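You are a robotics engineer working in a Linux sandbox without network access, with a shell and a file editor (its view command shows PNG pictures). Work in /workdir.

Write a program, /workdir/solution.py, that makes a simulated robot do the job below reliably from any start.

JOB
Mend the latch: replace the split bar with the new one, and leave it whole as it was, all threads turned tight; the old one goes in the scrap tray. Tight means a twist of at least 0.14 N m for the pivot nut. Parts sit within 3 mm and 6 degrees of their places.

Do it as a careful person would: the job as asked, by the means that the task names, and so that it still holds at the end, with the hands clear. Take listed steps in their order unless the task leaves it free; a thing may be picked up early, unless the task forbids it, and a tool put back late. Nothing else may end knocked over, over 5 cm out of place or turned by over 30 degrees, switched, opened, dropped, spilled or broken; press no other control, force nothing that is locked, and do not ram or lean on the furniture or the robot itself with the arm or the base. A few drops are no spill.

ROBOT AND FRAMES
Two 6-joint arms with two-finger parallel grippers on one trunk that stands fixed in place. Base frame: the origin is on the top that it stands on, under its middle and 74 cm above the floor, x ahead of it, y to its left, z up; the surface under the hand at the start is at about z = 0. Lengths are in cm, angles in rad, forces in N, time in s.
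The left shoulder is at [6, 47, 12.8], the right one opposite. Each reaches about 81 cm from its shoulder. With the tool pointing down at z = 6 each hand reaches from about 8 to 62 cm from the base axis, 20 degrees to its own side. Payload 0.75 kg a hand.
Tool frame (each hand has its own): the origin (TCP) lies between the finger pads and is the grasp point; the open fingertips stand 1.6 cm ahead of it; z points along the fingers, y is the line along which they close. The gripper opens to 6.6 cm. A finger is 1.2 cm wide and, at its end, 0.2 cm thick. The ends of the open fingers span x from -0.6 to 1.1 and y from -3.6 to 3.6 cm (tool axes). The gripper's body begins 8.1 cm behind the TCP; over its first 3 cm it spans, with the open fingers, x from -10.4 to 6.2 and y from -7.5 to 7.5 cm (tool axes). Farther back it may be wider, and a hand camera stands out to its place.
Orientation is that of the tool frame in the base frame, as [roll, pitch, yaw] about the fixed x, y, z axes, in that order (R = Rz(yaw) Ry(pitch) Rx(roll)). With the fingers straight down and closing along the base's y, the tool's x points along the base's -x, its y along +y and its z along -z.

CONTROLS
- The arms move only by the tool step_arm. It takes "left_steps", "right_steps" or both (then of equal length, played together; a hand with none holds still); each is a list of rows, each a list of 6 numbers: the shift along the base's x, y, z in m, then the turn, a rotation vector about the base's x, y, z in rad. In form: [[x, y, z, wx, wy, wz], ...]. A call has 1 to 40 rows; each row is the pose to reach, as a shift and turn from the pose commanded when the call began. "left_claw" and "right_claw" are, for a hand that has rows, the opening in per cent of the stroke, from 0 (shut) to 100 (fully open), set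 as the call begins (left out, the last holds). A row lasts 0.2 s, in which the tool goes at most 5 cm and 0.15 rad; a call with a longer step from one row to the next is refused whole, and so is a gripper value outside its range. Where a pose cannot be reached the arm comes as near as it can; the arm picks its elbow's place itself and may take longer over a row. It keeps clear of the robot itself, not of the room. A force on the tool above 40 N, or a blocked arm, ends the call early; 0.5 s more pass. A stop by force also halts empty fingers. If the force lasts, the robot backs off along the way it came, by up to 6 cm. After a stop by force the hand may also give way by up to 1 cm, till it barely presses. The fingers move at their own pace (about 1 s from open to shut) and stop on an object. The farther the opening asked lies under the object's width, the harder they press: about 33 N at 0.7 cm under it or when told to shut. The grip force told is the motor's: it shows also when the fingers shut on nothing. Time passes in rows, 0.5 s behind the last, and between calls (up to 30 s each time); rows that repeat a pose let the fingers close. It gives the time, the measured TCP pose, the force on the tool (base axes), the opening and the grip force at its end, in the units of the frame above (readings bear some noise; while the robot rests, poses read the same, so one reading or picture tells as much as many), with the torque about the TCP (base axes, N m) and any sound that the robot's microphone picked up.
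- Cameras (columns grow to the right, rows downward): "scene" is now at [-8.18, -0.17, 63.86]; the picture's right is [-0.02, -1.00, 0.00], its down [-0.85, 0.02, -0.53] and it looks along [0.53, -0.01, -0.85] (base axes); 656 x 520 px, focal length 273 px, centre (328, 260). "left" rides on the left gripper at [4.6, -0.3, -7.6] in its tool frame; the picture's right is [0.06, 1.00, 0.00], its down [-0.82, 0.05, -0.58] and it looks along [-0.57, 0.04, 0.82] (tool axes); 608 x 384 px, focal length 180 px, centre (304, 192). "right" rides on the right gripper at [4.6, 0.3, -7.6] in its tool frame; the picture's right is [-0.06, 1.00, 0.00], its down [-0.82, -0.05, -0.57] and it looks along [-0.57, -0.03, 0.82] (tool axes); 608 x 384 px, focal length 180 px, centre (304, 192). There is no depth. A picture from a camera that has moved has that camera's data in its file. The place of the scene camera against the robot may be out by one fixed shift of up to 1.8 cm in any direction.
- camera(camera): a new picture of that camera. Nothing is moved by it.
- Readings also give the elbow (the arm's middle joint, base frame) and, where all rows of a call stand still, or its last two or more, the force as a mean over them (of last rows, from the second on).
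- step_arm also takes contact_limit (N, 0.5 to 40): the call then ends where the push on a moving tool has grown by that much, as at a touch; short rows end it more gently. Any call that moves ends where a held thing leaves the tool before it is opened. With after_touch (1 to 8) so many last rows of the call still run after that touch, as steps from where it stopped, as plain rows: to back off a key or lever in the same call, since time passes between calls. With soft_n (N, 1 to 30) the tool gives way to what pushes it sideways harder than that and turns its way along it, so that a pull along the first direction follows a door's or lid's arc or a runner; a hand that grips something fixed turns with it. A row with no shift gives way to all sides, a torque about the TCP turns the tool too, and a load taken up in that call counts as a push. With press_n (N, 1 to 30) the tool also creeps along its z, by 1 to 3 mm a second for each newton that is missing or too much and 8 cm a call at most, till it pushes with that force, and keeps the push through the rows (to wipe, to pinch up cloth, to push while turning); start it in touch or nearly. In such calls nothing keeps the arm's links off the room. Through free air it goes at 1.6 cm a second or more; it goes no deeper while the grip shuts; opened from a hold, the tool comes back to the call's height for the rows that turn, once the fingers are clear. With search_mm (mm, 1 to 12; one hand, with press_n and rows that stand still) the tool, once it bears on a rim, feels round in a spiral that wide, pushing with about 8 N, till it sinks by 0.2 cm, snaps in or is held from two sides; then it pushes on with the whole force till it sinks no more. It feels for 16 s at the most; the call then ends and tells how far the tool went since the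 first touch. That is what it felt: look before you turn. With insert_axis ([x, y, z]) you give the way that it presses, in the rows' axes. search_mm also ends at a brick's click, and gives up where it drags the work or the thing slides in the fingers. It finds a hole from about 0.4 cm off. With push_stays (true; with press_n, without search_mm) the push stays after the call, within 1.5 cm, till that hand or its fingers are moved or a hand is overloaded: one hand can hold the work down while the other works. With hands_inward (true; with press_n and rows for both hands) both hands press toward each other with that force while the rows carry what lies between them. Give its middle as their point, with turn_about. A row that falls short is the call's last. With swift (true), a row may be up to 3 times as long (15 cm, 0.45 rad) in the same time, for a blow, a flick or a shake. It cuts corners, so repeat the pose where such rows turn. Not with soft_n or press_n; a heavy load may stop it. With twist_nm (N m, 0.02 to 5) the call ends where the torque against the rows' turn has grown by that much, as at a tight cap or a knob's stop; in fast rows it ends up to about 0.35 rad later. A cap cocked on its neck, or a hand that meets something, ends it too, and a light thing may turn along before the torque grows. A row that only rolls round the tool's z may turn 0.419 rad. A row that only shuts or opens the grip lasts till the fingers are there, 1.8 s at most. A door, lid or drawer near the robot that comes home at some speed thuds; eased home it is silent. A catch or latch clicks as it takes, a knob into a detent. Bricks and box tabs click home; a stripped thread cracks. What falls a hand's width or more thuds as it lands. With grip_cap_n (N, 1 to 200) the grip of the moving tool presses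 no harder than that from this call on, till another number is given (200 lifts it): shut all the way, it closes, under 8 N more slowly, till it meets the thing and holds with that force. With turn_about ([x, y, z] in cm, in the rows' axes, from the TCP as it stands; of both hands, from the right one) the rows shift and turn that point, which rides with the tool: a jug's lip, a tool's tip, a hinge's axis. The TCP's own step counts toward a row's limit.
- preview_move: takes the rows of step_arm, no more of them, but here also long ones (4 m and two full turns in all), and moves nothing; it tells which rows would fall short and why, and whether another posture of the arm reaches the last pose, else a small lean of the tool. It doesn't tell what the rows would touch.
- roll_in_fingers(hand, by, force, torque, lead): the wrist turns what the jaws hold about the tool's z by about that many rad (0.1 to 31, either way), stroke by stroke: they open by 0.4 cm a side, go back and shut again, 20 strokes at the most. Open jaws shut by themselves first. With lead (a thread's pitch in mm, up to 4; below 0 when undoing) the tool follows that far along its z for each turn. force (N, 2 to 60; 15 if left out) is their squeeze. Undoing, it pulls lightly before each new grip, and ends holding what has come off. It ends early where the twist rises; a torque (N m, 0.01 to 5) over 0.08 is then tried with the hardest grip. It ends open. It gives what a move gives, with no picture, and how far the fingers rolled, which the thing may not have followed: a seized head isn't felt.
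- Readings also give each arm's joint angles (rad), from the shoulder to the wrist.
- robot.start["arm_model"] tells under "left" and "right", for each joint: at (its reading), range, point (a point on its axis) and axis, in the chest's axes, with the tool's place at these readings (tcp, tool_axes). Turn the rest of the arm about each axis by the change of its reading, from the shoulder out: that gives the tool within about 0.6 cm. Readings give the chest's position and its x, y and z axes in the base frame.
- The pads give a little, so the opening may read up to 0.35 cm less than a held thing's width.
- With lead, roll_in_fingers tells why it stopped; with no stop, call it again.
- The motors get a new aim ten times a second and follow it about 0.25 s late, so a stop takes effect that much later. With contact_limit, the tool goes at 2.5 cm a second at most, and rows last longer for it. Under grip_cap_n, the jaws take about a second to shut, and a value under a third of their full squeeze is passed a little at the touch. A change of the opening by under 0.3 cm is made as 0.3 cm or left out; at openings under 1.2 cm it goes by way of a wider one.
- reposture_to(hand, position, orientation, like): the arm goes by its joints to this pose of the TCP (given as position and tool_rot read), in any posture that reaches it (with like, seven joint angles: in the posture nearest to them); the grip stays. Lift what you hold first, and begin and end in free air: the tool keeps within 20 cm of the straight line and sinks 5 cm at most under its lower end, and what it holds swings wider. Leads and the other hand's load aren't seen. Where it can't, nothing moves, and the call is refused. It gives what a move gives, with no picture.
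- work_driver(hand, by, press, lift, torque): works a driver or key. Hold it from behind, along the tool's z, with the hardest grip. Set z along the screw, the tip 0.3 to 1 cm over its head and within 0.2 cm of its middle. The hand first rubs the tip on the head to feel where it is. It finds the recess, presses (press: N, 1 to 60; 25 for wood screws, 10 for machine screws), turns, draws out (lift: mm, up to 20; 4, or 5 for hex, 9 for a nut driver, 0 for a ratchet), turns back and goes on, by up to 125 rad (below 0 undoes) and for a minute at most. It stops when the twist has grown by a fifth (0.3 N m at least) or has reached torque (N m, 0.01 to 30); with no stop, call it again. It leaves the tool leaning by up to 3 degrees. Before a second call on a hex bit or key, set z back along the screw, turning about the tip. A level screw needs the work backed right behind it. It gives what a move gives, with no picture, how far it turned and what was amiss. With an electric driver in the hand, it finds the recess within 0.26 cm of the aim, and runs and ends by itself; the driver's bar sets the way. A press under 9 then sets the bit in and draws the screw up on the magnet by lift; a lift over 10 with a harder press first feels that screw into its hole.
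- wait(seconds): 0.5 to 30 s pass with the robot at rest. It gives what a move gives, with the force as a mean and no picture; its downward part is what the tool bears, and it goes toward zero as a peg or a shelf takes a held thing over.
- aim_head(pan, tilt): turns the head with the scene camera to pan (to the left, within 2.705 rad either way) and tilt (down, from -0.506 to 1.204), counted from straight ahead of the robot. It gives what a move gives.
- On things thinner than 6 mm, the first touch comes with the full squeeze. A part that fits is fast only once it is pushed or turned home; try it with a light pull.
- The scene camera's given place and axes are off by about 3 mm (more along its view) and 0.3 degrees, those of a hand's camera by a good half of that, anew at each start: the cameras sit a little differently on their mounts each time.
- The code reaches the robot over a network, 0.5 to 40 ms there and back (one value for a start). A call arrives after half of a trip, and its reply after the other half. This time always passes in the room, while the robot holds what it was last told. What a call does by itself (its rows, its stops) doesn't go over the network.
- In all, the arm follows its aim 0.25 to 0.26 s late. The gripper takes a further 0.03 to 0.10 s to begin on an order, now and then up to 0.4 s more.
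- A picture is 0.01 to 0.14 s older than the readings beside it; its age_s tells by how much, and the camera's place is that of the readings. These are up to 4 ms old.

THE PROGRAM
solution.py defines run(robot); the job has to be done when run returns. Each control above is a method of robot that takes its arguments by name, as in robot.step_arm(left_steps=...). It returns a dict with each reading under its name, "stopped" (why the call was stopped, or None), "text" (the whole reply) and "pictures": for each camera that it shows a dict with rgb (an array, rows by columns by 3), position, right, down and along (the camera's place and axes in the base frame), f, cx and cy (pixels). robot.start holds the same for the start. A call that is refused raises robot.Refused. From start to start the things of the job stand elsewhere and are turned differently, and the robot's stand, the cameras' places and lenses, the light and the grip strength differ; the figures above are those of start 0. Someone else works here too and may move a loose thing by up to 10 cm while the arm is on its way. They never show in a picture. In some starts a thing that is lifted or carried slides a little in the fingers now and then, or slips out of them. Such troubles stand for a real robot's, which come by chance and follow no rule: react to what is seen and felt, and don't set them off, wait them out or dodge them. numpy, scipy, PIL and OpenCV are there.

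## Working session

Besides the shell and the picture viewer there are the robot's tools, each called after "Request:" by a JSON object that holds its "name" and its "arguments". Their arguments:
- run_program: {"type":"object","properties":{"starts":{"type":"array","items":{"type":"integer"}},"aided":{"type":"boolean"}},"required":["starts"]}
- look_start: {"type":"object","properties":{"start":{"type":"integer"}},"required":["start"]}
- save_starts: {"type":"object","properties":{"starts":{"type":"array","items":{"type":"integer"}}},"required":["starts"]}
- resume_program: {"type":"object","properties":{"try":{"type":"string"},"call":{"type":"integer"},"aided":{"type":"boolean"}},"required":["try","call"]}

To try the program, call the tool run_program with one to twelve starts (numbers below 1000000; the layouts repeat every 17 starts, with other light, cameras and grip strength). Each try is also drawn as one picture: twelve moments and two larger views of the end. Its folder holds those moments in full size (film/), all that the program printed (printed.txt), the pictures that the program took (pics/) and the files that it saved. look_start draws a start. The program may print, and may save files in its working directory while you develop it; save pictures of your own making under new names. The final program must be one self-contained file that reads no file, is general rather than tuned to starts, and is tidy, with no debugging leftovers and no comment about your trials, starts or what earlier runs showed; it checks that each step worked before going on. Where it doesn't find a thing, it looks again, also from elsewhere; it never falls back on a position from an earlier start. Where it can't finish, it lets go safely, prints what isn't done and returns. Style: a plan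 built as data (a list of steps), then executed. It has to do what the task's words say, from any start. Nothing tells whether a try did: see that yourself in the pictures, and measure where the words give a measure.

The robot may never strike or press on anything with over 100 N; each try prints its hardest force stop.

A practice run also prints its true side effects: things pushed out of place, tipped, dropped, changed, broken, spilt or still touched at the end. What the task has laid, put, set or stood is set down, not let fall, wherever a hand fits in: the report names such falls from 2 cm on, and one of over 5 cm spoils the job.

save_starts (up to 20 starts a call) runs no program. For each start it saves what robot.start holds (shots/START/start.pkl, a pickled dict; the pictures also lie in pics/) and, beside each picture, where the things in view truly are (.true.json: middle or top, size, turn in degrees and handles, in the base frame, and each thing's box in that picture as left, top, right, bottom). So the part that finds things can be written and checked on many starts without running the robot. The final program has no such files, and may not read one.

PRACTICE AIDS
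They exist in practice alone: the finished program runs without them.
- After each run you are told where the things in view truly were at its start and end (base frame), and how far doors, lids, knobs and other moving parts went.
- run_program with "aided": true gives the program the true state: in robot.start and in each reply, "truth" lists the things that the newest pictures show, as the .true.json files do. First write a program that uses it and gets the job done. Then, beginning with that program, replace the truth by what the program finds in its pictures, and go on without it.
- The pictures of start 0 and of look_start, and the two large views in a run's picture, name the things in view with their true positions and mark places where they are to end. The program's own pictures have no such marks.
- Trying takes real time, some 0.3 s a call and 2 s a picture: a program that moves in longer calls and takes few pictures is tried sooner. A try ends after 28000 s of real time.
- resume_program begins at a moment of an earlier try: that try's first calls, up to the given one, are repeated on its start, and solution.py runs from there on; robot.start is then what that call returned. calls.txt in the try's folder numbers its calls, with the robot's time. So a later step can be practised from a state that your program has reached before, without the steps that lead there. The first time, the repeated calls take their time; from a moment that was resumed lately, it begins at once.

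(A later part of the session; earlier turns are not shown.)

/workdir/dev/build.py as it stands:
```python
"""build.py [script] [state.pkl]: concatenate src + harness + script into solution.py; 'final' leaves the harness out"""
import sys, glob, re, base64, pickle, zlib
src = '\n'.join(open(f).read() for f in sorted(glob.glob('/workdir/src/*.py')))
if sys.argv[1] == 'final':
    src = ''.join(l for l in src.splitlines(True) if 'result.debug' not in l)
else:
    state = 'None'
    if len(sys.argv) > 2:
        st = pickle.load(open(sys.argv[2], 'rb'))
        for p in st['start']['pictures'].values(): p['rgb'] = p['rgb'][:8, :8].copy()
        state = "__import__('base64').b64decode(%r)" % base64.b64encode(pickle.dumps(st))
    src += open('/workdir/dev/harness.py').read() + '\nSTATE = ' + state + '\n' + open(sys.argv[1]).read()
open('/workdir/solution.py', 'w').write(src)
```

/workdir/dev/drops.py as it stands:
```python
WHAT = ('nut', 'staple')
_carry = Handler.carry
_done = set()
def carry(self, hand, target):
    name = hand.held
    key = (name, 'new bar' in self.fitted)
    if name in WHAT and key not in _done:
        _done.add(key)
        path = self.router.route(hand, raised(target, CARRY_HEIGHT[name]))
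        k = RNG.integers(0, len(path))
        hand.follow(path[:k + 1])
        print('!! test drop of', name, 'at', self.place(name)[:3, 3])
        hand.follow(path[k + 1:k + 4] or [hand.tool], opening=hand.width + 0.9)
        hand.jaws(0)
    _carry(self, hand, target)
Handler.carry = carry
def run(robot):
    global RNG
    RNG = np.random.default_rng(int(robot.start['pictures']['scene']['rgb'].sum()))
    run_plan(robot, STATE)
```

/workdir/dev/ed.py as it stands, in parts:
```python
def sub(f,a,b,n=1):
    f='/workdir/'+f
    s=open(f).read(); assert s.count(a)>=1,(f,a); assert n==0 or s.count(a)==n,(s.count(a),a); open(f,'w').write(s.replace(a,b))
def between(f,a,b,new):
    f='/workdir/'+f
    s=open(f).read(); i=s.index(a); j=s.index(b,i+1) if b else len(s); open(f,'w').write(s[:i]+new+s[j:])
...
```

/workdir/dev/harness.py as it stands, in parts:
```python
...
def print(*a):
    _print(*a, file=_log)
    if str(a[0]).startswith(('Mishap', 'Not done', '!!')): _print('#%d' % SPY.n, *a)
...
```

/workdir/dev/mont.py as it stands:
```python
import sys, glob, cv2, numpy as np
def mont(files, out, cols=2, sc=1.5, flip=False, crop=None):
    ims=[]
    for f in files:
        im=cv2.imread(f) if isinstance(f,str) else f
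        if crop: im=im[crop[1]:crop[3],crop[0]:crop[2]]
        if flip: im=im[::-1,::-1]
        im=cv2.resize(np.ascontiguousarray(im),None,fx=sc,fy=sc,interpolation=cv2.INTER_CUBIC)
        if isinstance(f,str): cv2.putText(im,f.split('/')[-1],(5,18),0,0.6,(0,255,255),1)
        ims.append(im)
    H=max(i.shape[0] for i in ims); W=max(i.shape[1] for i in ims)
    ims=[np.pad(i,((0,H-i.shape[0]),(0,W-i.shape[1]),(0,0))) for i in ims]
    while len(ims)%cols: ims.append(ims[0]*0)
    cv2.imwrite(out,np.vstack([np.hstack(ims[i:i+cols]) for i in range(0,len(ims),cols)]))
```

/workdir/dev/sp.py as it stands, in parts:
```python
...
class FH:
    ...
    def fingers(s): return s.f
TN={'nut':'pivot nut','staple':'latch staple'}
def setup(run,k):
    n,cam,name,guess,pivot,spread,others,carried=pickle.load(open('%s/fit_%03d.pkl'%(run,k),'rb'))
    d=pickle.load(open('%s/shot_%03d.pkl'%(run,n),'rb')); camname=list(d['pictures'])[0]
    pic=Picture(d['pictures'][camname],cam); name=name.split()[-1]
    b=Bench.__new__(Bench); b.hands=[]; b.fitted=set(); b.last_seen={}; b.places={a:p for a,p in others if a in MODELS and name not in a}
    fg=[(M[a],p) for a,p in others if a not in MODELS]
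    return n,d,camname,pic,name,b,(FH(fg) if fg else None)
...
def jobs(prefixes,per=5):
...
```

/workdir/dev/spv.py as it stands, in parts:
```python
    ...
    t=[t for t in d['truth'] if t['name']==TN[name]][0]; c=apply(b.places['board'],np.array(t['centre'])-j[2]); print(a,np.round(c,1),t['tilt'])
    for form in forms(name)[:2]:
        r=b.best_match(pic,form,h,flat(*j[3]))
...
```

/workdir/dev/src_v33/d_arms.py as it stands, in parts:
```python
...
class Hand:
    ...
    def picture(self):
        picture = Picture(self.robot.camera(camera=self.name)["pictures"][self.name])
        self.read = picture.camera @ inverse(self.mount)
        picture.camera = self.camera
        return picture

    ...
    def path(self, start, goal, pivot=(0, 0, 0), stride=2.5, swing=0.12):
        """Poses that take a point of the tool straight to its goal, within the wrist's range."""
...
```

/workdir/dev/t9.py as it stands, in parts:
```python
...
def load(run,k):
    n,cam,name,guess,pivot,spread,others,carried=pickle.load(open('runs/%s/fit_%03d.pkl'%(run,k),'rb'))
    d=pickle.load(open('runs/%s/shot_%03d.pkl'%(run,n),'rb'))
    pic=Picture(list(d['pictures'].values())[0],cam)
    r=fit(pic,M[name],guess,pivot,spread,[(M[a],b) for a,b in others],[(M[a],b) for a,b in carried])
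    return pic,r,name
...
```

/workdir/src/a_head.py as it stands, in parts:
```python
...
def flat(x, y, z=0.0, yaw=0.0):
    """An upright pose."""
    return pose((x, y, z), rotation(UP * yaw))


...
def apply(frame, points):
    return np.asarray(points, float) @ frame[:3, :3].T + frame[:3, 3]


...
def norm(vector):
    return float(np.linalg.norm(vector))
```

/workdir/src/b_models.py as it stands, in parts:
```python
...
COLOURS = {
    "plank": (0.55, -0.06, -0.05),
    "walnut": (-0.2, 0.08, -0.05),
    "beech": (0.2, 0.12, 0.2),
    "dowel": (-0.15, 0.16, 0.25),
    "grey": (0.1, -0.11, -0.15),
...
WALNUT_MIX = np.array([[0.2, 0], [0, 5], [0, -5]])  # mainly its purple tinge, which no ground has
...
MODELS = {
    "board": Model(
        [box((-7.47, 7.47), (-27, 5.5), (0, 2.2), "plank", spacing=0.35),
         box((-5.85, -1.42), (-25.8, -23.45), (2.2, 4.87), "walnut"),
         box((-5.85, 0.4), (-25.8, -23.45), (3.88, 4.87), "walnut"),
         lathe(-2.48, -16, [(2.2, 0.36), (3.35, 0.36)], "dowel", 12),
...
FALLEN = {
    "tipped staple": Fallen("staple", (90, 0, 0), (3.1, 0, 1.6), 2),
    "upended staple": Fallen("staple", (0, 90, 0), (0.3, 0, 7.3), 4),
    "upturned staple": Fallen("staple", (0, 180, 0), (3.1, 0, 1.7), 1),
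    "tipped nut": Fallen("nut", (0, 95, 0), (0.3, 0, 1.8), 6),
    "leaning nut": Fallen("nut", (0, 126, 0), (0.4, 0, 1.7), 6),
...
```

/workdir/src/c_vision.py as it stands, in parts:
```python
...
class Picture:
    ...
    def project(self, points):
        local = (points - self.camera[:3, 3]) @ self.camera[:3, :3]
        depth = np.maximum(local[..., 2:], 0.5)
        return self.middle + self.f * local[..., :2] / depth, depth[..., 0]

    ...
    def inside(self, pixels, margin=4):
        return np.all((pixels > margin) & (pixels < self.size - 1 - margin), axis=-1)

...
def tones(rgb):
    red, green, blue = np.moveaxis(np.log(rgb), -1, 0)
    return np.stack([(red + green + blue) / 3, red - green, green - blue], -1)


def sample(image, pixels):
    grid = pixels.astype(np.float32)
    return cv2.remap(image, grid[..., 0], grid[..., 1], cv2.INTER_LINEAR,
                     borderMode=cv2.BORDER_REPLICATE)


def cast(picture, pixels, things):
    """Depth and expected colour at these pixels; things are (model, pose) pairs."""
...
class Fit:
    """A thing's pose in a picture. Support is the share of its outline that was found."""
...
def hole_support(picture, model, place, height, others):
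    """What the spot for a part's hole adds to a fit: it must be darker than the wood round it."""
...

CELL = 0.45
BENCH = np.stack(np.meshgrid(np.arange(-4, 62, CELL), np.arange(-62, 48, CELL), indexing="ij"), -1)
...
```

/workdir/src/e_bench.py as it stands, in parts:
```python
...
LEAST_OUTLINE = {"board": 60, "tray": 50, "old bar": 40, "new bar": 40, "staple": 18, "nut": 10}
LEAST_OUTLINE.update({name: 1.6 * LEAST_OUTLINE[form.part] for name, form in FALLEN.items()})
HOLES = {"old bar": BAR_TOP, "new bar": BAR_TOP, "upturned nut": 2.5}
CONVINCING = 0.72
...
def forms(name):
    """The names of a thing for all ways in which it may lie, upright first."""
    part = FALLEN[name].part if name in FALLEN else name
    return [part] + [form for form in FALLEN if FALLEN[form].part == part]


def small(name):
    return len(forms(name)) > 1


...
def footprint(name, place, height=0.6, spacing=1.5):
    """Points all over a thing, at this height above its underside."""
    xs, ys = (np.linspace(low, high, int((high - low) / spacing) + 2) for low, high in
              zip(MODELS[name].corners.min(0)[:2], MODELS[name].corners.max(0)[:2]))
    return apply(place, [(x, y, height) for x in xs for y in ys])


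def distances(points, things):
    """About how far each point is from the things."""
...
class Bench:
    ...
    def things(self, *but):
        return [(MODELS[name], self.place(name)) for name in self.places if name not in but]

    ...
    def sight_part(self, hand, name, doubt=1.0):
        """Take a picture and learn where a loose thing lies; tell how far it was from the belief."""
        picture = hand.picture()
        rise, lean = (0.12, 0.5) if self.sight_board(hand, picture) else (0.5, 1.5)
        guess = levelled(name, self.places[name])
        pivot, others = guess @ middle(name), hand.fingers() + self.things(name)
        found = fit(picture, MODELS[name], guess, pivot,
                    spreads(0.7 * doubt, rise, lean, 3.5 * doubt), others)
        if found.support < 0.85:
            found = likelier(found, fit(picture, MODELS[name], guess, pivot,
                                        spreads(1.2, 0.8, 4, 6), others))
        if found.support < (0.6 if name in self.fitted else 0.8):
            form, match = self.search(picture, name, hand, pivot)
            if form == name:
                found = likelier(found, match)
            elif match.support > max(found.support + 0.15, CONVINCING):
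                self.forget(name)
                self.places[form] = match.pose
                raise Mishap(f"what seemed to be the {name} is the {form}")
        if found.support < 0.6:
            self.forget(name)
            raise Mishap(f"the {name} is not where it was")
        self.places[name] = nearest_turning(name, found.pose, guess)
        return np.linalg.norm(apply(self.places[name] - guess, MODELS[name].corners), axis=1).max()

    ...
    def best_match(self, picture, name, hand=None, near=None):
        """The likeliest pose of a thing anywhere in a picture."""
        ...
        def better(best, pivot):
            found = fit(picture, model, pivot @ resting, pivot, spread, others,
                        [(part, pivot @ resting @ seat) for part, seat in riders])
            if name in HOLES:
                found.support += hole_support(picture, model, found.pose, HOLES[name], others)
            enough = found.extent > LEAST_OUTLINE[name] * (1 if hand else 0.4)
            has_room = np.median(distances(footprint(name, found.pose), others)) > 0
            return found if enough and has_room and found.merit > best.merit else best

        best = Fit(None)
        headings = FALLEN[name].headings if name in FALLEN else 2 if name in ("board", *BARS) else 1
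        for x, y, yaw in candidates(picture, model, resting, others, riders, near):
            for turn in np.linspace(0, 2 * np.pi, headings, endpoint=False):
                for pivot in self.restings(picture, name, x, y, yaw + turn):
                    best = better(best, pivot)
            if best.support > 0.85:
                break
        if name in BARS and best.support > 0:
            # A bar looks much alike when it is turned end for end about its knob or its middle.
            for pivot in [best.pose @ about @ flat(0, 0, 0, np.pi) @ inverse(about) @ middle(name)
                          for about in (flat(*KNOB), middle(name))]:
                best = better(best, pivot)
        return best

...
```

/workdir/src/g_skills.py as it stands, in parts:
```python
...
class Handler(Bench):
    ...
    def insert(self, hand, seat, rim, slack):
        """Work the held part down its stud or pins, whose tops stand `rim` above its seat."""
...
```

```bash
cd /workdir && cat > /tmp/p4.py <<'EOF'
def tinge_support(picture, model, place, others):
    pixels = picture.project(apply(place, model.corners))[0]
    low, high = pixels.min(0), pixels.max(0)
    margin = 0.15 * (high - low).min()
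    grid = np.dstack(np.meshgrid(*np.linspace(low - margin, high + margin, 40).T))
    seen = picture.inside(grid).ravel()
    own = cast(picture, grid.reshape(-1, 2), [(model, place)])[0]
    rest, expected = cast(picture, grid.reshape(-1, 2), others)
    tinge = (tones(sample(picture.smooth, grid)).reshape(-1, 3) @ WALNUT_MIX)[:, 1]
    drawn = (np.where((own < rest)[:, None], COLOURS["walnut"], expected) @ WALNUT_MIX)[:, 1]
    if seen.sum() < 10 or drawn[seen].std() == 0: return 0
    return np.corrcoef(tinge[seen], drawn[seen])[0, 1]
EOF
cat > dev/sq.py <<'EOF'
"""sq.py RUNS: keep the best fit of each form, for trying out scores"""
import sys; sys.path.insert(0,'dev')
from sp import *
def j2(a):
    run,k,stud,near=a
    n,d,camname,pic,name,b,h=setup(run,k)
    t=[t for t in d['truth'] if t['name']==TN[name]]
    if not t: return None
    c=apply(b.places['board'],np.array(t[0]['centre'])-stud)
    out=[]
    for form in forms(name):
        r=b.best_match(pic,form,h,flat(*near))
        if r.pose is None: continue
        cs=MODELS[form].corners; off=norm(apply(r.pose,(cs.min(0)+cs.max(0))/2)-c)
        out.append((form,r.support,r.extent,r.pose,off))
    return a,camname,t[0]['tilt'],out
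if __name__=='__main__':
    with Pool() as p: res=[r for r in p.map(j2,jobs('034',8)+jobs('033',3),1) if r]
    pickle.dump(res,open('/tmp/sq.pkl','wb'))
EOF
export OMP_NUM_THREADS=1 OPENBLAS_NUM_THREADS=1; time python3 dev/sq.py
cat > dev/sq2.py <<'EOF'
import sys; sys.path.insert(0,'dev')
from sp import *
exec(open('/tmp/p4.py').read())
for a,cam,tt,out in pickle.load(open('/tmp/sq.pkl','rb')):
    n,d,camname,pic,name,b,h=setup(a[0],a[1])
    others=b.things()+(h.fingers() if h else [])
    if not out or max(o[1] for o in out)<0.62: continue
    print(a[0][5:].replace('_start','/'),a[1],cam[0],name[0],tt,' | '.join('%s %.2f c%.2f o%.1f'%(f[:3],s,tinge_support(pic,MODELS[f],p,others),off) for f,s,e,p,off in out if s>0.58))
EOF
python3 dev/sq2.py
```

```text
034/0 21 l n 93 tip 0.71 c0.84 o0.3
034/0 98 s n 93 nut 0.92 c0.63 o0.8 | tip 0.85 c0.64 o0.3 | lea 0.93 c0.64 o1.4 | upt 0.63 c0.64 o0.6
034/0 125 l n 93 nut 0.65 c0.82 o0.6 | tip 0.89 c0.89 o0.3 | lea 0.82 c0.88 o0.6
034/0 197 l n 93 tip 0.93 c0.88 o0.2 | lea 0.76 c0.86 o0.9
034/0 278 l n 93 nut 0.64 c0.73 o0.5 | tip 0.93 c0.87 o0.2 | lea 0.69 c0.79 o0.4
034/0 416 l s 90 sta 0.70 c0.79 o0.2 | tip 0.95 c0.86 o0.1 | upe 0.77 c0.60 o3.8 | upt 0.72 c0.82 o0.2
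034/0 438 l s 90 sta 0.77 c0.57 o1.3 | tip 0.90 c0.69 o0.3 | upe 0.66 c-0.19 o7.1 | upt 0.61 c0.54 o1.2
034/0 440 l s 90 sta 0.81 c0.52 o1.3 | tip 0.97 c0.63 o0.3
034/0 828 s s 90 sta 0.81 c0.70 o0.2 | tip 0.92 c0.74 o0.2 | upe 0.63 c0.21 o4.3 | upt 0.87 c0.56 o0.1
034/0 847 l s 90 sta 0.80 c0.68 o1.3 | tip 0.71 c0.91 o0.5 | upt 0.64 c0.72 o0.8
034/0 877 l s 90 sta 0.73 c0.74 o0.3 | tip 0.78 c0.89 o0.1 | upt 0.68 c0.68 o0.3
034/0 916 s s 90 sta 0.83 c0.64 o0.2 | tip 0.93 c0.64 o0.2 | upe 0.69 c0.24 o4.1 | upt 0.86 c0.53 o0.1
034/0 934 l s 90 sta 0.81 c0.65 o0.8 | tip 0.85 c0.84 o0.0 | upt 0.68 c0.66 o1.5
034/0 964 l s 90 sta 0.82 c0.67 o0.7 | tip 0.84 c0.85 o0.0 | upt 0.65 c0.67 o1.4
034/0 1221 l n 180 nut 0.69 c0.87 o0.3 | lea 0.76 c0.89 o0.8 | upt 1.05 c0.92 o0.1
034/0 1298 s n 180 nut 0.77 c0.68 o0.5 | tip 0.73 c0.58 o0.8 | lea 0.75 c0.63 o0.8 | upt 0.65 c0.75 o0.1
034/0 1361 l n 180 lea 0.98 c0.92 o0.7 | upt 0.99 c0.92 o0.2
034/0 1379 l n 180 lea 0.95 c0.93 o0.9 | upt 1.06 c0.93 o0.2
034/0 1446 l n 180 nut 0.63 c0.90 o1.0 | lea 0.98 c0.93 o0.8 | upt 1.06 c0.93 o0.6
034/10 66 s n 180 nut 0.63 c0.79 o2.3 | tip 0.64 c0.49 o18.8 | lea 0.70 c0.79 o2.1 | upt 0.88 c0.82 o0.1
034/10 120 s n 180 nut 0.68 c0.79 o0.4 | tip 0.60 c0.39 o2.4 | lea 0.67 c0.74 o0.8 | upt 0.97 c0.81 o1.4
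034/10 190 r n 180 nut 0.71 c0.74 o2.8 | tip 0.67 c0.73 o3.3 | lea 0.76 c0.78 o2.4 | upt 0.89 c0.82 o1.7
034/10 257 l n 180 lea 0.64 c0.82 o1.7 | upt 0.84 c0.87 o0.4
034/10 307 l n 180 upt 0.98 c0.88 o1.1
034/10 348 s n 180 nut 0.69 c0.76 o1.2 | tip 0.65 c0.45 o1.2 | lea 0.69 c0.65 o2.1 | upt 0.84 c0.80 o0.1
034/10 377 s n 180 nut 0.66 c0.79 o0.4 | tip 0.76 c0.72 o19.6 | lea 0.73 c0.82 o2.1 | upt 0.93 c0.83 o1.4
034/13 23 l n 93 tip 0.80 c0.86 o0.3
034/13 80 s n 93 nut 0.78 c0.79 o0.8 | tip 0.87 c0.79 o0.3 | lea 0.62 c0.69 o0.7
034/13 139 l n 93 tip 0.66 c0.84 o0.6 | lea 0.59 c0.56 o2.2
034/13 186 l n 93 tip 0.73 c0.86 o0.3
034/13 243 s n 93 nut 0.80 c0.78 o0.8 | tip 0.78 c0.68 o8.1 | lea 0.63 c0.59 o1.6
034/13 281 l n 93 tip 0.84 c0.87 o0.4 | lea 0.75 c0.85 o0.9
034/13 321 l n 93 tip 0.75 c0.84 o0.3
034/13 366 s n 93 nut 0.71 c0.79 o0.8 | tip 0.81 c0.59 o8.0 | lea 0.60 c0.29 o1.9
034/3 17 r n 93 tip 0.71 c0.84 o0.4 | lea 0.74 c0.64 o1.7
034/3 66 s n 93 nut 0.82 c0.75 o1.0 | tip 0.78 c0.78 o0.3 | lea 0.89 c0.78 o0.6
034/3 105 r n 93 tip 0.69 c0.85 o0.4 | lea 0.69 c0.69 o0.5
034/3 169 r n 93 tip 0.67 c0.82 o0.4 | lea 0.78 c0.55 o1.7
034/3 206 r n 93 tip 0.76 c0.83 o0.4 | lea 0.69 c0.58 o1.6
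034/3 246 r n 93 tip 0.74 c0.85 o0.3 | lea 0.62 c0.64 o1.6
034/3 313 r n 93 tip 0.67 c0.56 o1.5 | lea 0.69 c0.58 o1.7
034/3 391 r n 93 nut 0.62 c0.70 o0.8 | tip 0.72 c0.86 o0.5 | lea 0.73 c0.62 o1.7
034/6 74 s n 99 lea 0.66 c0.14 o56.3
034/8 19 l n 180 nut 0.80 c0.87 o1.0 | lea 0.84 c0.91 o0.9 | upt 0.97 c0.85 o1.1
034/8 93 r n 180 nut 0.79 c0.90 o1.1 | lea 0.94 c0.93 o0.9 | upt 1.00 c0.93 o0.2
034/8 128 l n 180 nut 0.79 c0.93 o1.4 | lea 0.89 c0.94 o1.2 | upt 0.97 c0.95 o0.2
034/8 214 l n 180 nut 0.71 c0.91 o1.0 | tip 0.60 c0.86 o0.5 | lea 0.86 c0.93 o1.3 | upt 0.97 c0.93 o0.1
034/8 294 l n 180 nut 0.66 c0.92 o1.0 | lea 0.89 c0.94 o0.9 | upt 0.99 c0.94 o0.2
034/8 353 r n 180 nut 0.81 c0.93 o1.4 | lea 0.88 c0.94 o0.9 | upt 1.00 c0.94 o0.1
034/8 412 r n 180 nut 0.81 c0.92 o1.1 | lea 0.92 c0.94 o0.7 | upt 1.01 c0.93 o0.1
034/8 448 r n 180 nut 0.63 c0.86 o0.5 | lea 0.87 c0.93 o0.9 | upt 0.96 c0.93 o0.2
033/0 21 l n 0 nut 1.00 c0.92 o0.0 | upt 0.65 c0.88 o0.6
033/0 24 l n 0 nut 0.94 c0.91 o0.0 | lea 0.68 c0.88 o0.4
033/0 26 l n 0 nut 0.87 c0.91 o0.1 | lea 0.71 c0.88 o0.4
033/0 41 l s 13 sta 0.92 c0.91 o0.4 | tip 0.67 c0.72 o1.2 | upe 0.71 c0.62 o4.3 | upt 0.82 c0.89 o0.3
033/0 45 l s 13 sta 0.98 c0.91 o0.1 | upe 0.60 c0.52 o3.6 | upt 0.79 c0.89 o0.1
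033/0 52 l s 13 sta 0.97 c0.93 o0.0 | tip 0.58 c0.65 o0.3 | upe 0.70 c0.70 o3.2 | upt 0.79 c0.89 o0.1
033/0 139 l s 13 sta 0.97 c0.92 o0.2 | tip 0.66 c0.73 o0.1 | upe 0.60 c0.71 o2.9 | upt 0.86 c0.90 o0.8
033/0 142 s s 13 sta 0.87 c0.70 o0.3 | tip 0.72 c0.67 o0.2 | upe 0.68 c0.25 o4.7 | upt 0.64 c0.58 o0.1
033/0 145 s s 13 sta 0.83 c0.73 o0.2 | tip 0.73 c0.55 o1.5 | upe 0.58 c0.32 o3.7 | upt 0.65 c0.56 o0.1
033/10 19 l n 0 nut 0.76 c0.89 o0.0 | upt 0.90 c0.87 o0.5
033/10 25 l n 0 nut 0.99 c0.88 o0.2 | lea 0.74 c0.83 o0.3
033/10 27 l n 0 nut 0.97 c0.86 o0.2 | lea 0.72 c0.81 o0.4
033/10 41 r s 90 sta 0.59 c0.67 o0.9 | tip 0.91 c0.88 o0.2 | upe 0.81 c0.64 o3.9
033/10 44 s s 90 sta 0.78 c0.70 o0.4 | tip 0.92 c0.81 o0.1 | upe 0.70 c0.48 o5.0 | upt 0.77 c0.77 o0.2
033/10 47 s s 90 sta 0.76 c0.68 o0.4 | tip 0.94 c0.80 o0.1 | upt 0.78 c0.75 o0.3
033/11 19 l n 27 lea 0.79 c0.89 o0.1
033/11 23 s n 27 nut 0.93 c0.79 o0.8 | tip 0.91 c0.80 o0.3 | lea 0.98 c0.81 o0.2 | upt 0.66 c0.79 o0.7
033/11 26 s n 27 nut 0.92 c0.77 o0.9 | tip 0.92 c0.78 o0.3 | lea 0.97 c0.79 o0.2 | upt 0.66 c0.76 o0.7
033/13 23 l n 0 nut 0.86 c0.92 o0.1
033/13 29 l n 0 nut 0.95 c0.89 o0.1
033/13 37 l n 0 nut 0.96 c0.88 o0.1 | tip 0.58 c0.76 o0.5 | lea 0.61 c0.83 o0.4
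033/13 53 l s 0 sta 0.91 c0.90 o0.1 | tip 0.73 c0.70 o0.1 | upe 0.63 c0.48 o4.3 | upt 0.81 c0.88 o0.1
033/13 57 l s 0 sta 0.90 c0.91 o0.1 | tip 0.67 c0.66 o0.4 | upe 0.70 c0.40 o4.1 | upt 0.81 c0.86 o0.1
033/13 63 l s 0 sta 0.89 c0.93 o0.1 | tip 0.68 c0.66 o0.6 | upt 0.83 c0.85 o0.1
033/13 147 l s 0 sta 0.79 c0.88 o0.0 | tip 0.63 c0.65 o0.7 | upe 0.61 c0.17 o5.6 | upt 0.68 c0.87 o0.1
033/13 153 s s 0 sta 0.76 c0.76 o1.0 | tip 0.68 c0.64 o0.6 | upe 0.75 c0.33 o4.7 | upt 0.77 c0.70 o0.9
033/13 156 s s 0 sta 0.78 c0.78 o1.0 | tip 0.66 c0.76 o0.5 | upe 0.64 c0.35 o4.6 | upt 0.75 c0.68 o0.1
033/13 288 l n 0 nut 1.00 c0.93 o0.0 | tip 0.63 c-0.25 o5.8 | upt 0.99 c0.92 o0.3
033/13 291 s n 0 nut 0.99 c0.79 o0.1 | tip 0.83 c0.82 o0.9 | lea 0.97 c0.80 o0.8 | upt 0.67 c0.78 o0.5
033/13 294 l n 0 nut 0.93 c0.90 o0.1 | lea 0.67 c0.86 o0.3
033/15 16 l n 0 nut 1.00 c0.93 o0.1
033/15 19 l n 0 nut 0.98 c0.93 o0.1 | lea 0.69 c0.86 o0.3
033/15 21 l n 0 nut 0.95 c0.92 o0.1 | lea 0.66 c0.81 o0.7
033/15 34 l s 0 sta 0.96 c0.90 o0.1 | tip 0.78 c0.82 o0.2 | upe 0.69 c0.65 o4.2 | upt 0.74 c0.78 o0.2
033/15 46 l s 13 sta 0.97 c0.89 o0.3 | tip 0.66 c0.61 o0.3 | upt 0.83 c0.87 o0.3
033/15 49 s s 13 sta 0.85 c0.89 o0.1 | tip 0.71 c0.77 o0.6 | upe 0.64 c0.51 o4.9 | upt 0.69 c0.80 o0.1
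033/15 52 s s 13 sta 0.85 c0.86 o0.2 | tip 0.68 c0.72 o0.3 | upe 0.72 c0.50 o4.8 | upt 0.65 c0.75 o0.1
033/15 189 l s 13 sta 0.88 c0.90 o0.2 | tip 0.62 c0.70 o0.2 | upt 0.72 c0.89 o0.3
033/15 194 s s 13 sta 0.84 c0.85 o0.2 | tip 0.68 c0.64 o0.4 | upe 0.68 c0.70 o3.0 | upt 0.75 c0.80 o0.2
033/15 197 s s 13 sta 0.92 c0.85 o0.2 | tip 0.75 c0.69 o0.3 | upe 0.73 c0.78 o3.0 | upt 0.82 c0.83 o0.2
033/15 286 l n 0 nut 1.00 c0.94 o0.1 | lea 0.75 c0.92 o1.4 | upt 0.74 c0.94 o2.1
033/15 289 s n 0 nut 0.97 c0.84 o1.6 | tip 0.92 c0.87 o0.8 | lea 0.98 c0.84 o0.8 | upt 0.79 c0.78 o2.8
033/15 295 l n 0 nut 0.92 c0.94 o0.1 | lea 0.71 c0.88 o0.7 | upt 0.69 c0.94 o2.1
033/15 298 s n 0 nut 0.96 c0.85 o1.6 | tip 0.93 c0.86 o0.8 | lea 0.98 c0.85 o0.6
033/15 301 s n 0 nut 1.00 c0.65 o2.8 | tip 0.91 c0.86 o0.9 | lea 0.98 c0.86 o0.6 | upt 0.81 c0.81 o2.7
033/15 325 l n 0 nut 0.95 c0.94 o0.2 | lea 0.70 c0.92 o1.5 | upt 0.69 c0.94 o2.1
033/15 328 s n 0 nut 0.97 c0.85 o1.6 | tip 0.92 c0.88 o0.8 | lea 0.97 c0.86 o0.6 | upt 0.73 c0.37 o1.6
033/3 19 l n 0 nut 0.97 c0.87 o1.3 | upt 0.61 c0.86 o1.5
033/3 24 s n 0 nut 0.84 c0.82 o2.6 | tip 0.80 c0.78 o3.5 | lea 0.80 c0.78 o3.6
033/3 32 l n 0 nut 0.93 c0.88 o0.1 | lea 0.64 c0.84 o0.5
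033/3 77 r s 0 sta 0.93 c0.93 o0.1 | tip 0.71 c0.80 o0.2 | upe 0.67 c0.62 o4.7 | upt 0.78 c0.83 o0.1
033/3 80 s s 0 sta 0.93 c0.76 o0.2 | tip 0.80 c0.70 o0.8 | upe 0.67 c0.54 o4.9 | upt 0.78 c0.76 o1.0
033/3 83 s s 0 sta 0.84 c0.81 o1.2 | tip 0.71 c0.75 o0.9 | upe 0.73 c0.48 o6.1 | upt 0.76 c0.79 o1.6
033/6 19 l n 0 nut 0.97 c0.87 o0.1 | tip 0.66 c0.82 o0.7 | lea 0.75 c0.84 o0.7 | upt 0.60 c0.85 o0.5
033/6 25 l n 0 nut 0.98 c0.90 o0.0 | lea 0.70 c0.86 o0.3
033/6 27 l n 0 nut 0.92 c0.91 o0.1 | lea 0.69 c0.87 o0.2
033/6 41 r s 0 sta 0.95 c0.93 o0.1 | tip 0.62 c0.69 o0.5 | upe 0.60 c0.60 o4.1 | upt 0.58 c0.89 o0.6
033/6 45 r s 0 sta 0.88 c0.93 o0.2 | upt 0.68 c0.90 o0.2
033/6 49 r s 0 sta 0.92 c0.94 o0.1 | tip 0.58 c0.69 o0.1 | upt 0.71 c0.88 o0.2
033/6 119 r s 13 sta 0.85 c0.86 o1.1 | tip 0.66 c0.76 o0.3 | upt 0.76 c0.84 o0.8
033/6 124 s s 13 sta 0.90 c0.74 o0.0 | tip 0.70 c0.61 o0.4 | upe 0.73 c0.69 o2.8 | upt 0.77 c0.59 o1.2
033/6 127 s s 13 sta 0.87 c0.85 o1.4 | tip 0.70 c0.69 o1.6 | upe 0.71 c0.80 o2.9 | upt 0.68 c0.79 o0.2
033/8 19 l n 126 nut 0.64 c0.87 o0.6 | lea 0.99 c0.91 o0.3
033/8 24 s n 126 nut 0.86 c0.56 o1.3 | tip 0.77 c0.53 o1.1 | lea 0.96 c0.63 o0.4
033/8 29 l n 126 nut 0.64 c0.87 o0.8 | tip 0.65 c0.92 o0.4 | lea 0.92 c0.93 o0.4
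real	8m34.115s
user	16m51.301s
sys	0m4.632s
```

```bash
cd /workdir && export OMP_NUM_THREADS=1 OPENBLAS_NUM_THREADS=1 && sed -i 's/for form in forms(name)\[:2\]:/for form in [forms(name)[int(i)] for i in os.environ.get("FORMS","01")]:/' dev/spv.py && FORMS=03 python3 dev/spv.py 033_start10:19 033_start13:288 >/dev/null
```

```text
(no output)
```

View /workdir/v/a.png

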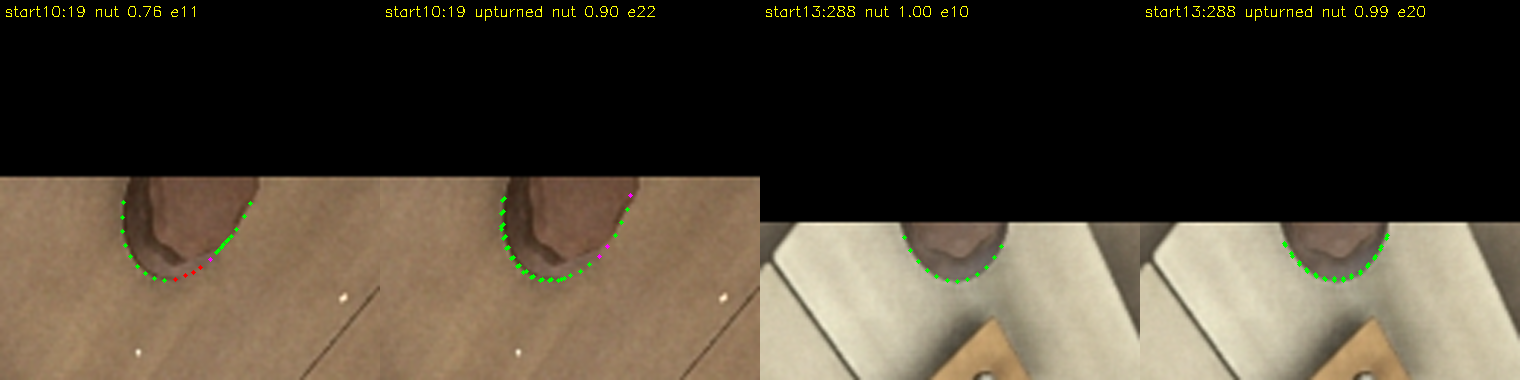

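```bash
cd /workdir && cat > /tmp/e.py <<'EOF'
import sys; sys.path.insert(0,'dev')
from ed import *
sub(C,'''CELL = 0.45''','''def tinge_support(picture, model, place, others):
    """What a walnut part's area adds to a fit: the wood's tinge must fill it, and no more."""
    pixels = picture.project(apply(place, model.corners))[0]
    margin = 0.15 * np.ptp(pixels, axis=0).min()
    grid = np.dstack(np.meshgrid(*np.linspace(pixels.min(0) - margin, pixels.max(0) + margin, 40).T))
    grid = grid[picture.inside(grid)]
    drawn = cast(picture, grid, [(model, place), *others])[1] @ WALNUT_MIX[:, 1]
    if len(grid) < 100 or not np.ptp(drawn):
        return -1.0
    return np.corrcoef(drawn, tones(sample(picture.smooth, grid[None]))[0] @ WALNUT_MIX[:, 1])[0, 1] - 0.8


CELL = 0.45''')
sub(E,'''LEAST_OUTLINE.update({name: 1.6 * LEAST_OUTLINE[form.part] for name, form in FALLEN.items()})
''','')
between(E,'''            if name in HOLES:''','''        best = Fit(None)
        headings''','''            corners = picture.project(apply(found.pose, model.corners))[0]
            if (found.extent < LEAST_OUTLINE[forms(name)[0]] * (1 if hand else 0.4)
                    or name in FALLEN and not picture.inside(corners).all()
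                    or np.median(distances(footprint(name, found.pose), others)) < 0):
                return best
            if name in HOLES:
                found.support += hole_support(picture, model, found.pose, HOLES[name], others)
            if small(name):
                found.support += tinge_support(picture, model, found.pose, others)
            return found if found.merit > best.merit else best

''')
sub(E,'''            if best.support > 0.85:
                break''','''            if best.support > 0.85:
                break''')
sub(E,'''if found.support < (0.6 if name in self.fitted else 0.8):''','''if found.support < (0.6 if name in self.fitted else 0.85 if small(name) else 0.8):''')
EOF
python3 /tmp/e.py && sed -n '/def best_match/,/def overview/p' src/e_bench.py && export OMP_NUM_THREADS=1 OPENBLAS_NUM_THREADS=1 && time PER=6 python3 dev/sp.py 034,033 | cut -c1-150
```

```text
    def best_match(self, picture, name, hand=None, near=None):
        """The likeliest pose of a thing anywhere in a picture."""
        model, resting = MODELS[name], inverse(middle(name))
        others = self.things(*forms(name)) + (hand.fingers() if hand else [])
        riders = [(MODELS[part], SEATS[part]) for part in sorted(self.fitted) if name == "board"]
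        spread = (spreads(1, 0.4, 8, 15) if small(name) else spreads(1, 0.5, 2, 4) if hand
                  else spreads(1, 1 if riders else 0.2, 0.4, 2))

        def better(best, pivot):
            found = fit(picture, model, pivot @ resting, pivot, spread, others,
                        [(part, pivot @ resting @ seat) for part, seat in riders])
            corners = picture.project(apply(found.pose, model.corners))[0]
            if (found.extent < LEAST_OUTLINE[forms(name)[0]] * (1 if hand else 0.4)
                    or name in FALLEN and not picture.inside(corners).all()
                    or np.median(distances(footprint(name, found.pose), others)) < 0):
                return best
            if name in HOLES:
                found.support += hole_support(picture, model, found.pose, HOLES[name], others)
            if small(name):
                found.support += tinge_support(picture, model, found.pose, others)
            return found if found.merit > best.merit else best

        best = Fit(None)
        headings = FALLEN[name].headings if name in FALLEN else 2 if name in ("board", *BARS) else 1
        for x, y, yaw in candidates(picture, model, resting, others, riders, near):
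            for turn in np.linspace(0, 2 * np.pi, headings, endpoint=False):
                for pivot in self.restings(picture, name, x, y, yaw + turn):
                    best = better(best, pivot)
            if best.support > 0.85:
                break
        if name in BARS and best.support > 0:
            # A bar looks much alike when it is turned end for end about its knob or its middle.
            for pivot in [best.pose @ about @ flat(0, 0, 0, np.pi) @ inverse(about) @ middle(name)
                          for about in (flat(*KNOB), middle(name))]:
                best = better(best, pivot)
        return best

    def search(self, picture, name, hand, near):
        """The likeliest of a thing's forms in a picture, and its fit."""
        fits = {form: self.best_match(picture, form, hand, near) for form in forms(name)}
        form = max(fits, key=lambda one: fits[one].merit - 0.1 * (one in FALLEN))
        return form, fits[form]

    def overview(self, aim):
Still running in the background as job /tmp/bash_jobs.1000/ba96d1e4ba21 (pid 9716).
```

```bash
cd /workdir && tail -n +45 /tmp/bash_jobs.1000/ba96d1e4ba21/stdout; cat /tmp/bash_jobs.1000/ba96d1e4ba21/stderr; python3 dev/build.py dev/drops.py
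```

```text
WRONG  034_start0 #96 fit98 scene nut true tilt 93: nut sup 0.85/0.78/0.79/0.53 ext 7 off 1.2 tilt 1
missed 034_start0 #569 fit1298 scene nut true tilt 180: nut sup 0.68/0.54/0.63/0.64 ext 8 off 0.5 tilt 1
WRONG  034_start10 #102 fit190 right nut true tilt 180: upturned nut sup 0.69/0.67/0.76/0.93 ext 18 off 1.7 tilt 3
WRONG  034_start13 #99 fit243 scene nut true tilt 93: nut sup 0.81/0.77/0.44/0.54 ext 7 off 0.8 tilt 0
WRONG  034_start3 #99 fit66 scene nut true tilt 93: leaning nut sup 0.79/0.78/0.88/0.34 ext 11 off 0.6 tilt 1
missed 034_start3 #104 fit169 right nut true tilt 93: tipped nut sup 0.31/0.70/0.55/0.09 ext 19 off 0.4 tilt 1
missed 034_start6 #104 fit74 scene nut true tilt 99: tipped nut sup 0.00/0.36/0.05/-0.16 ext 6 off 35.6 tilt 3
missed 034_start6 #106 fit126 scene nut true tilt 99: leaning nut sup 0.00/-0.07/0.01/-0.39 ext 7 off 36.6 tilt 3
missed 034_start6 #108 fit189 scene nut true tilt 99: leaning nut sup 0.00/-0.19/-0.05/-0.37 ext 8 off 45.3 tilt 1
missed 033_start10 #129 fit41 right staple true tilt 90: upended staple sup 0.44/0.05/0.66/-0.00 ext 51 off 3.9 tilt 13
missed 033_start10 #141 fit60 right staple true tilt 90: staple sup 0.39/-0.05/0.40/-0.03 ext 36 off 0.9 tilt 16
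WRONG  033_start11 #90 fit19 left nut true tilt 27: leaning nut sup 0.66/0.55/0.89/0.53 ext 25 off 0.1 tilt 5
WRONG  033_start11 #97 fit29 scene nut true tilt 27: leaning nut sup 0.82/0.88/0.97/0.67 ext 16 off 1.5 tilt 3
missed 033_start11 #102 fit38 right nut true tilt 27: nut sup 0.00/0.00/0.00/0.00 ext 0 off 99.0 tilt 0
WRONG  033_start3 #95 fit19 left nut true tilt 0: nut sup 1.07/0.66/0.63/0.67 ext 17 off 1.3 tilt 2
WRONG  033_start3 #98 fit24 scene nut true tilt 0: nut sup 0.90/0.82/0.80/0.42 ext 8 off 2.6 tilt 1
hand {'good': 86, 'missed': 4, 'WRONG': 3, 'none': 8}
scene {'good': 36, 'missed': 4, 'WRONG': 5, 'none': 0}
mean s 8.9

real	11m0.101s
user	21m35.338s
sys	0m5.806s
```

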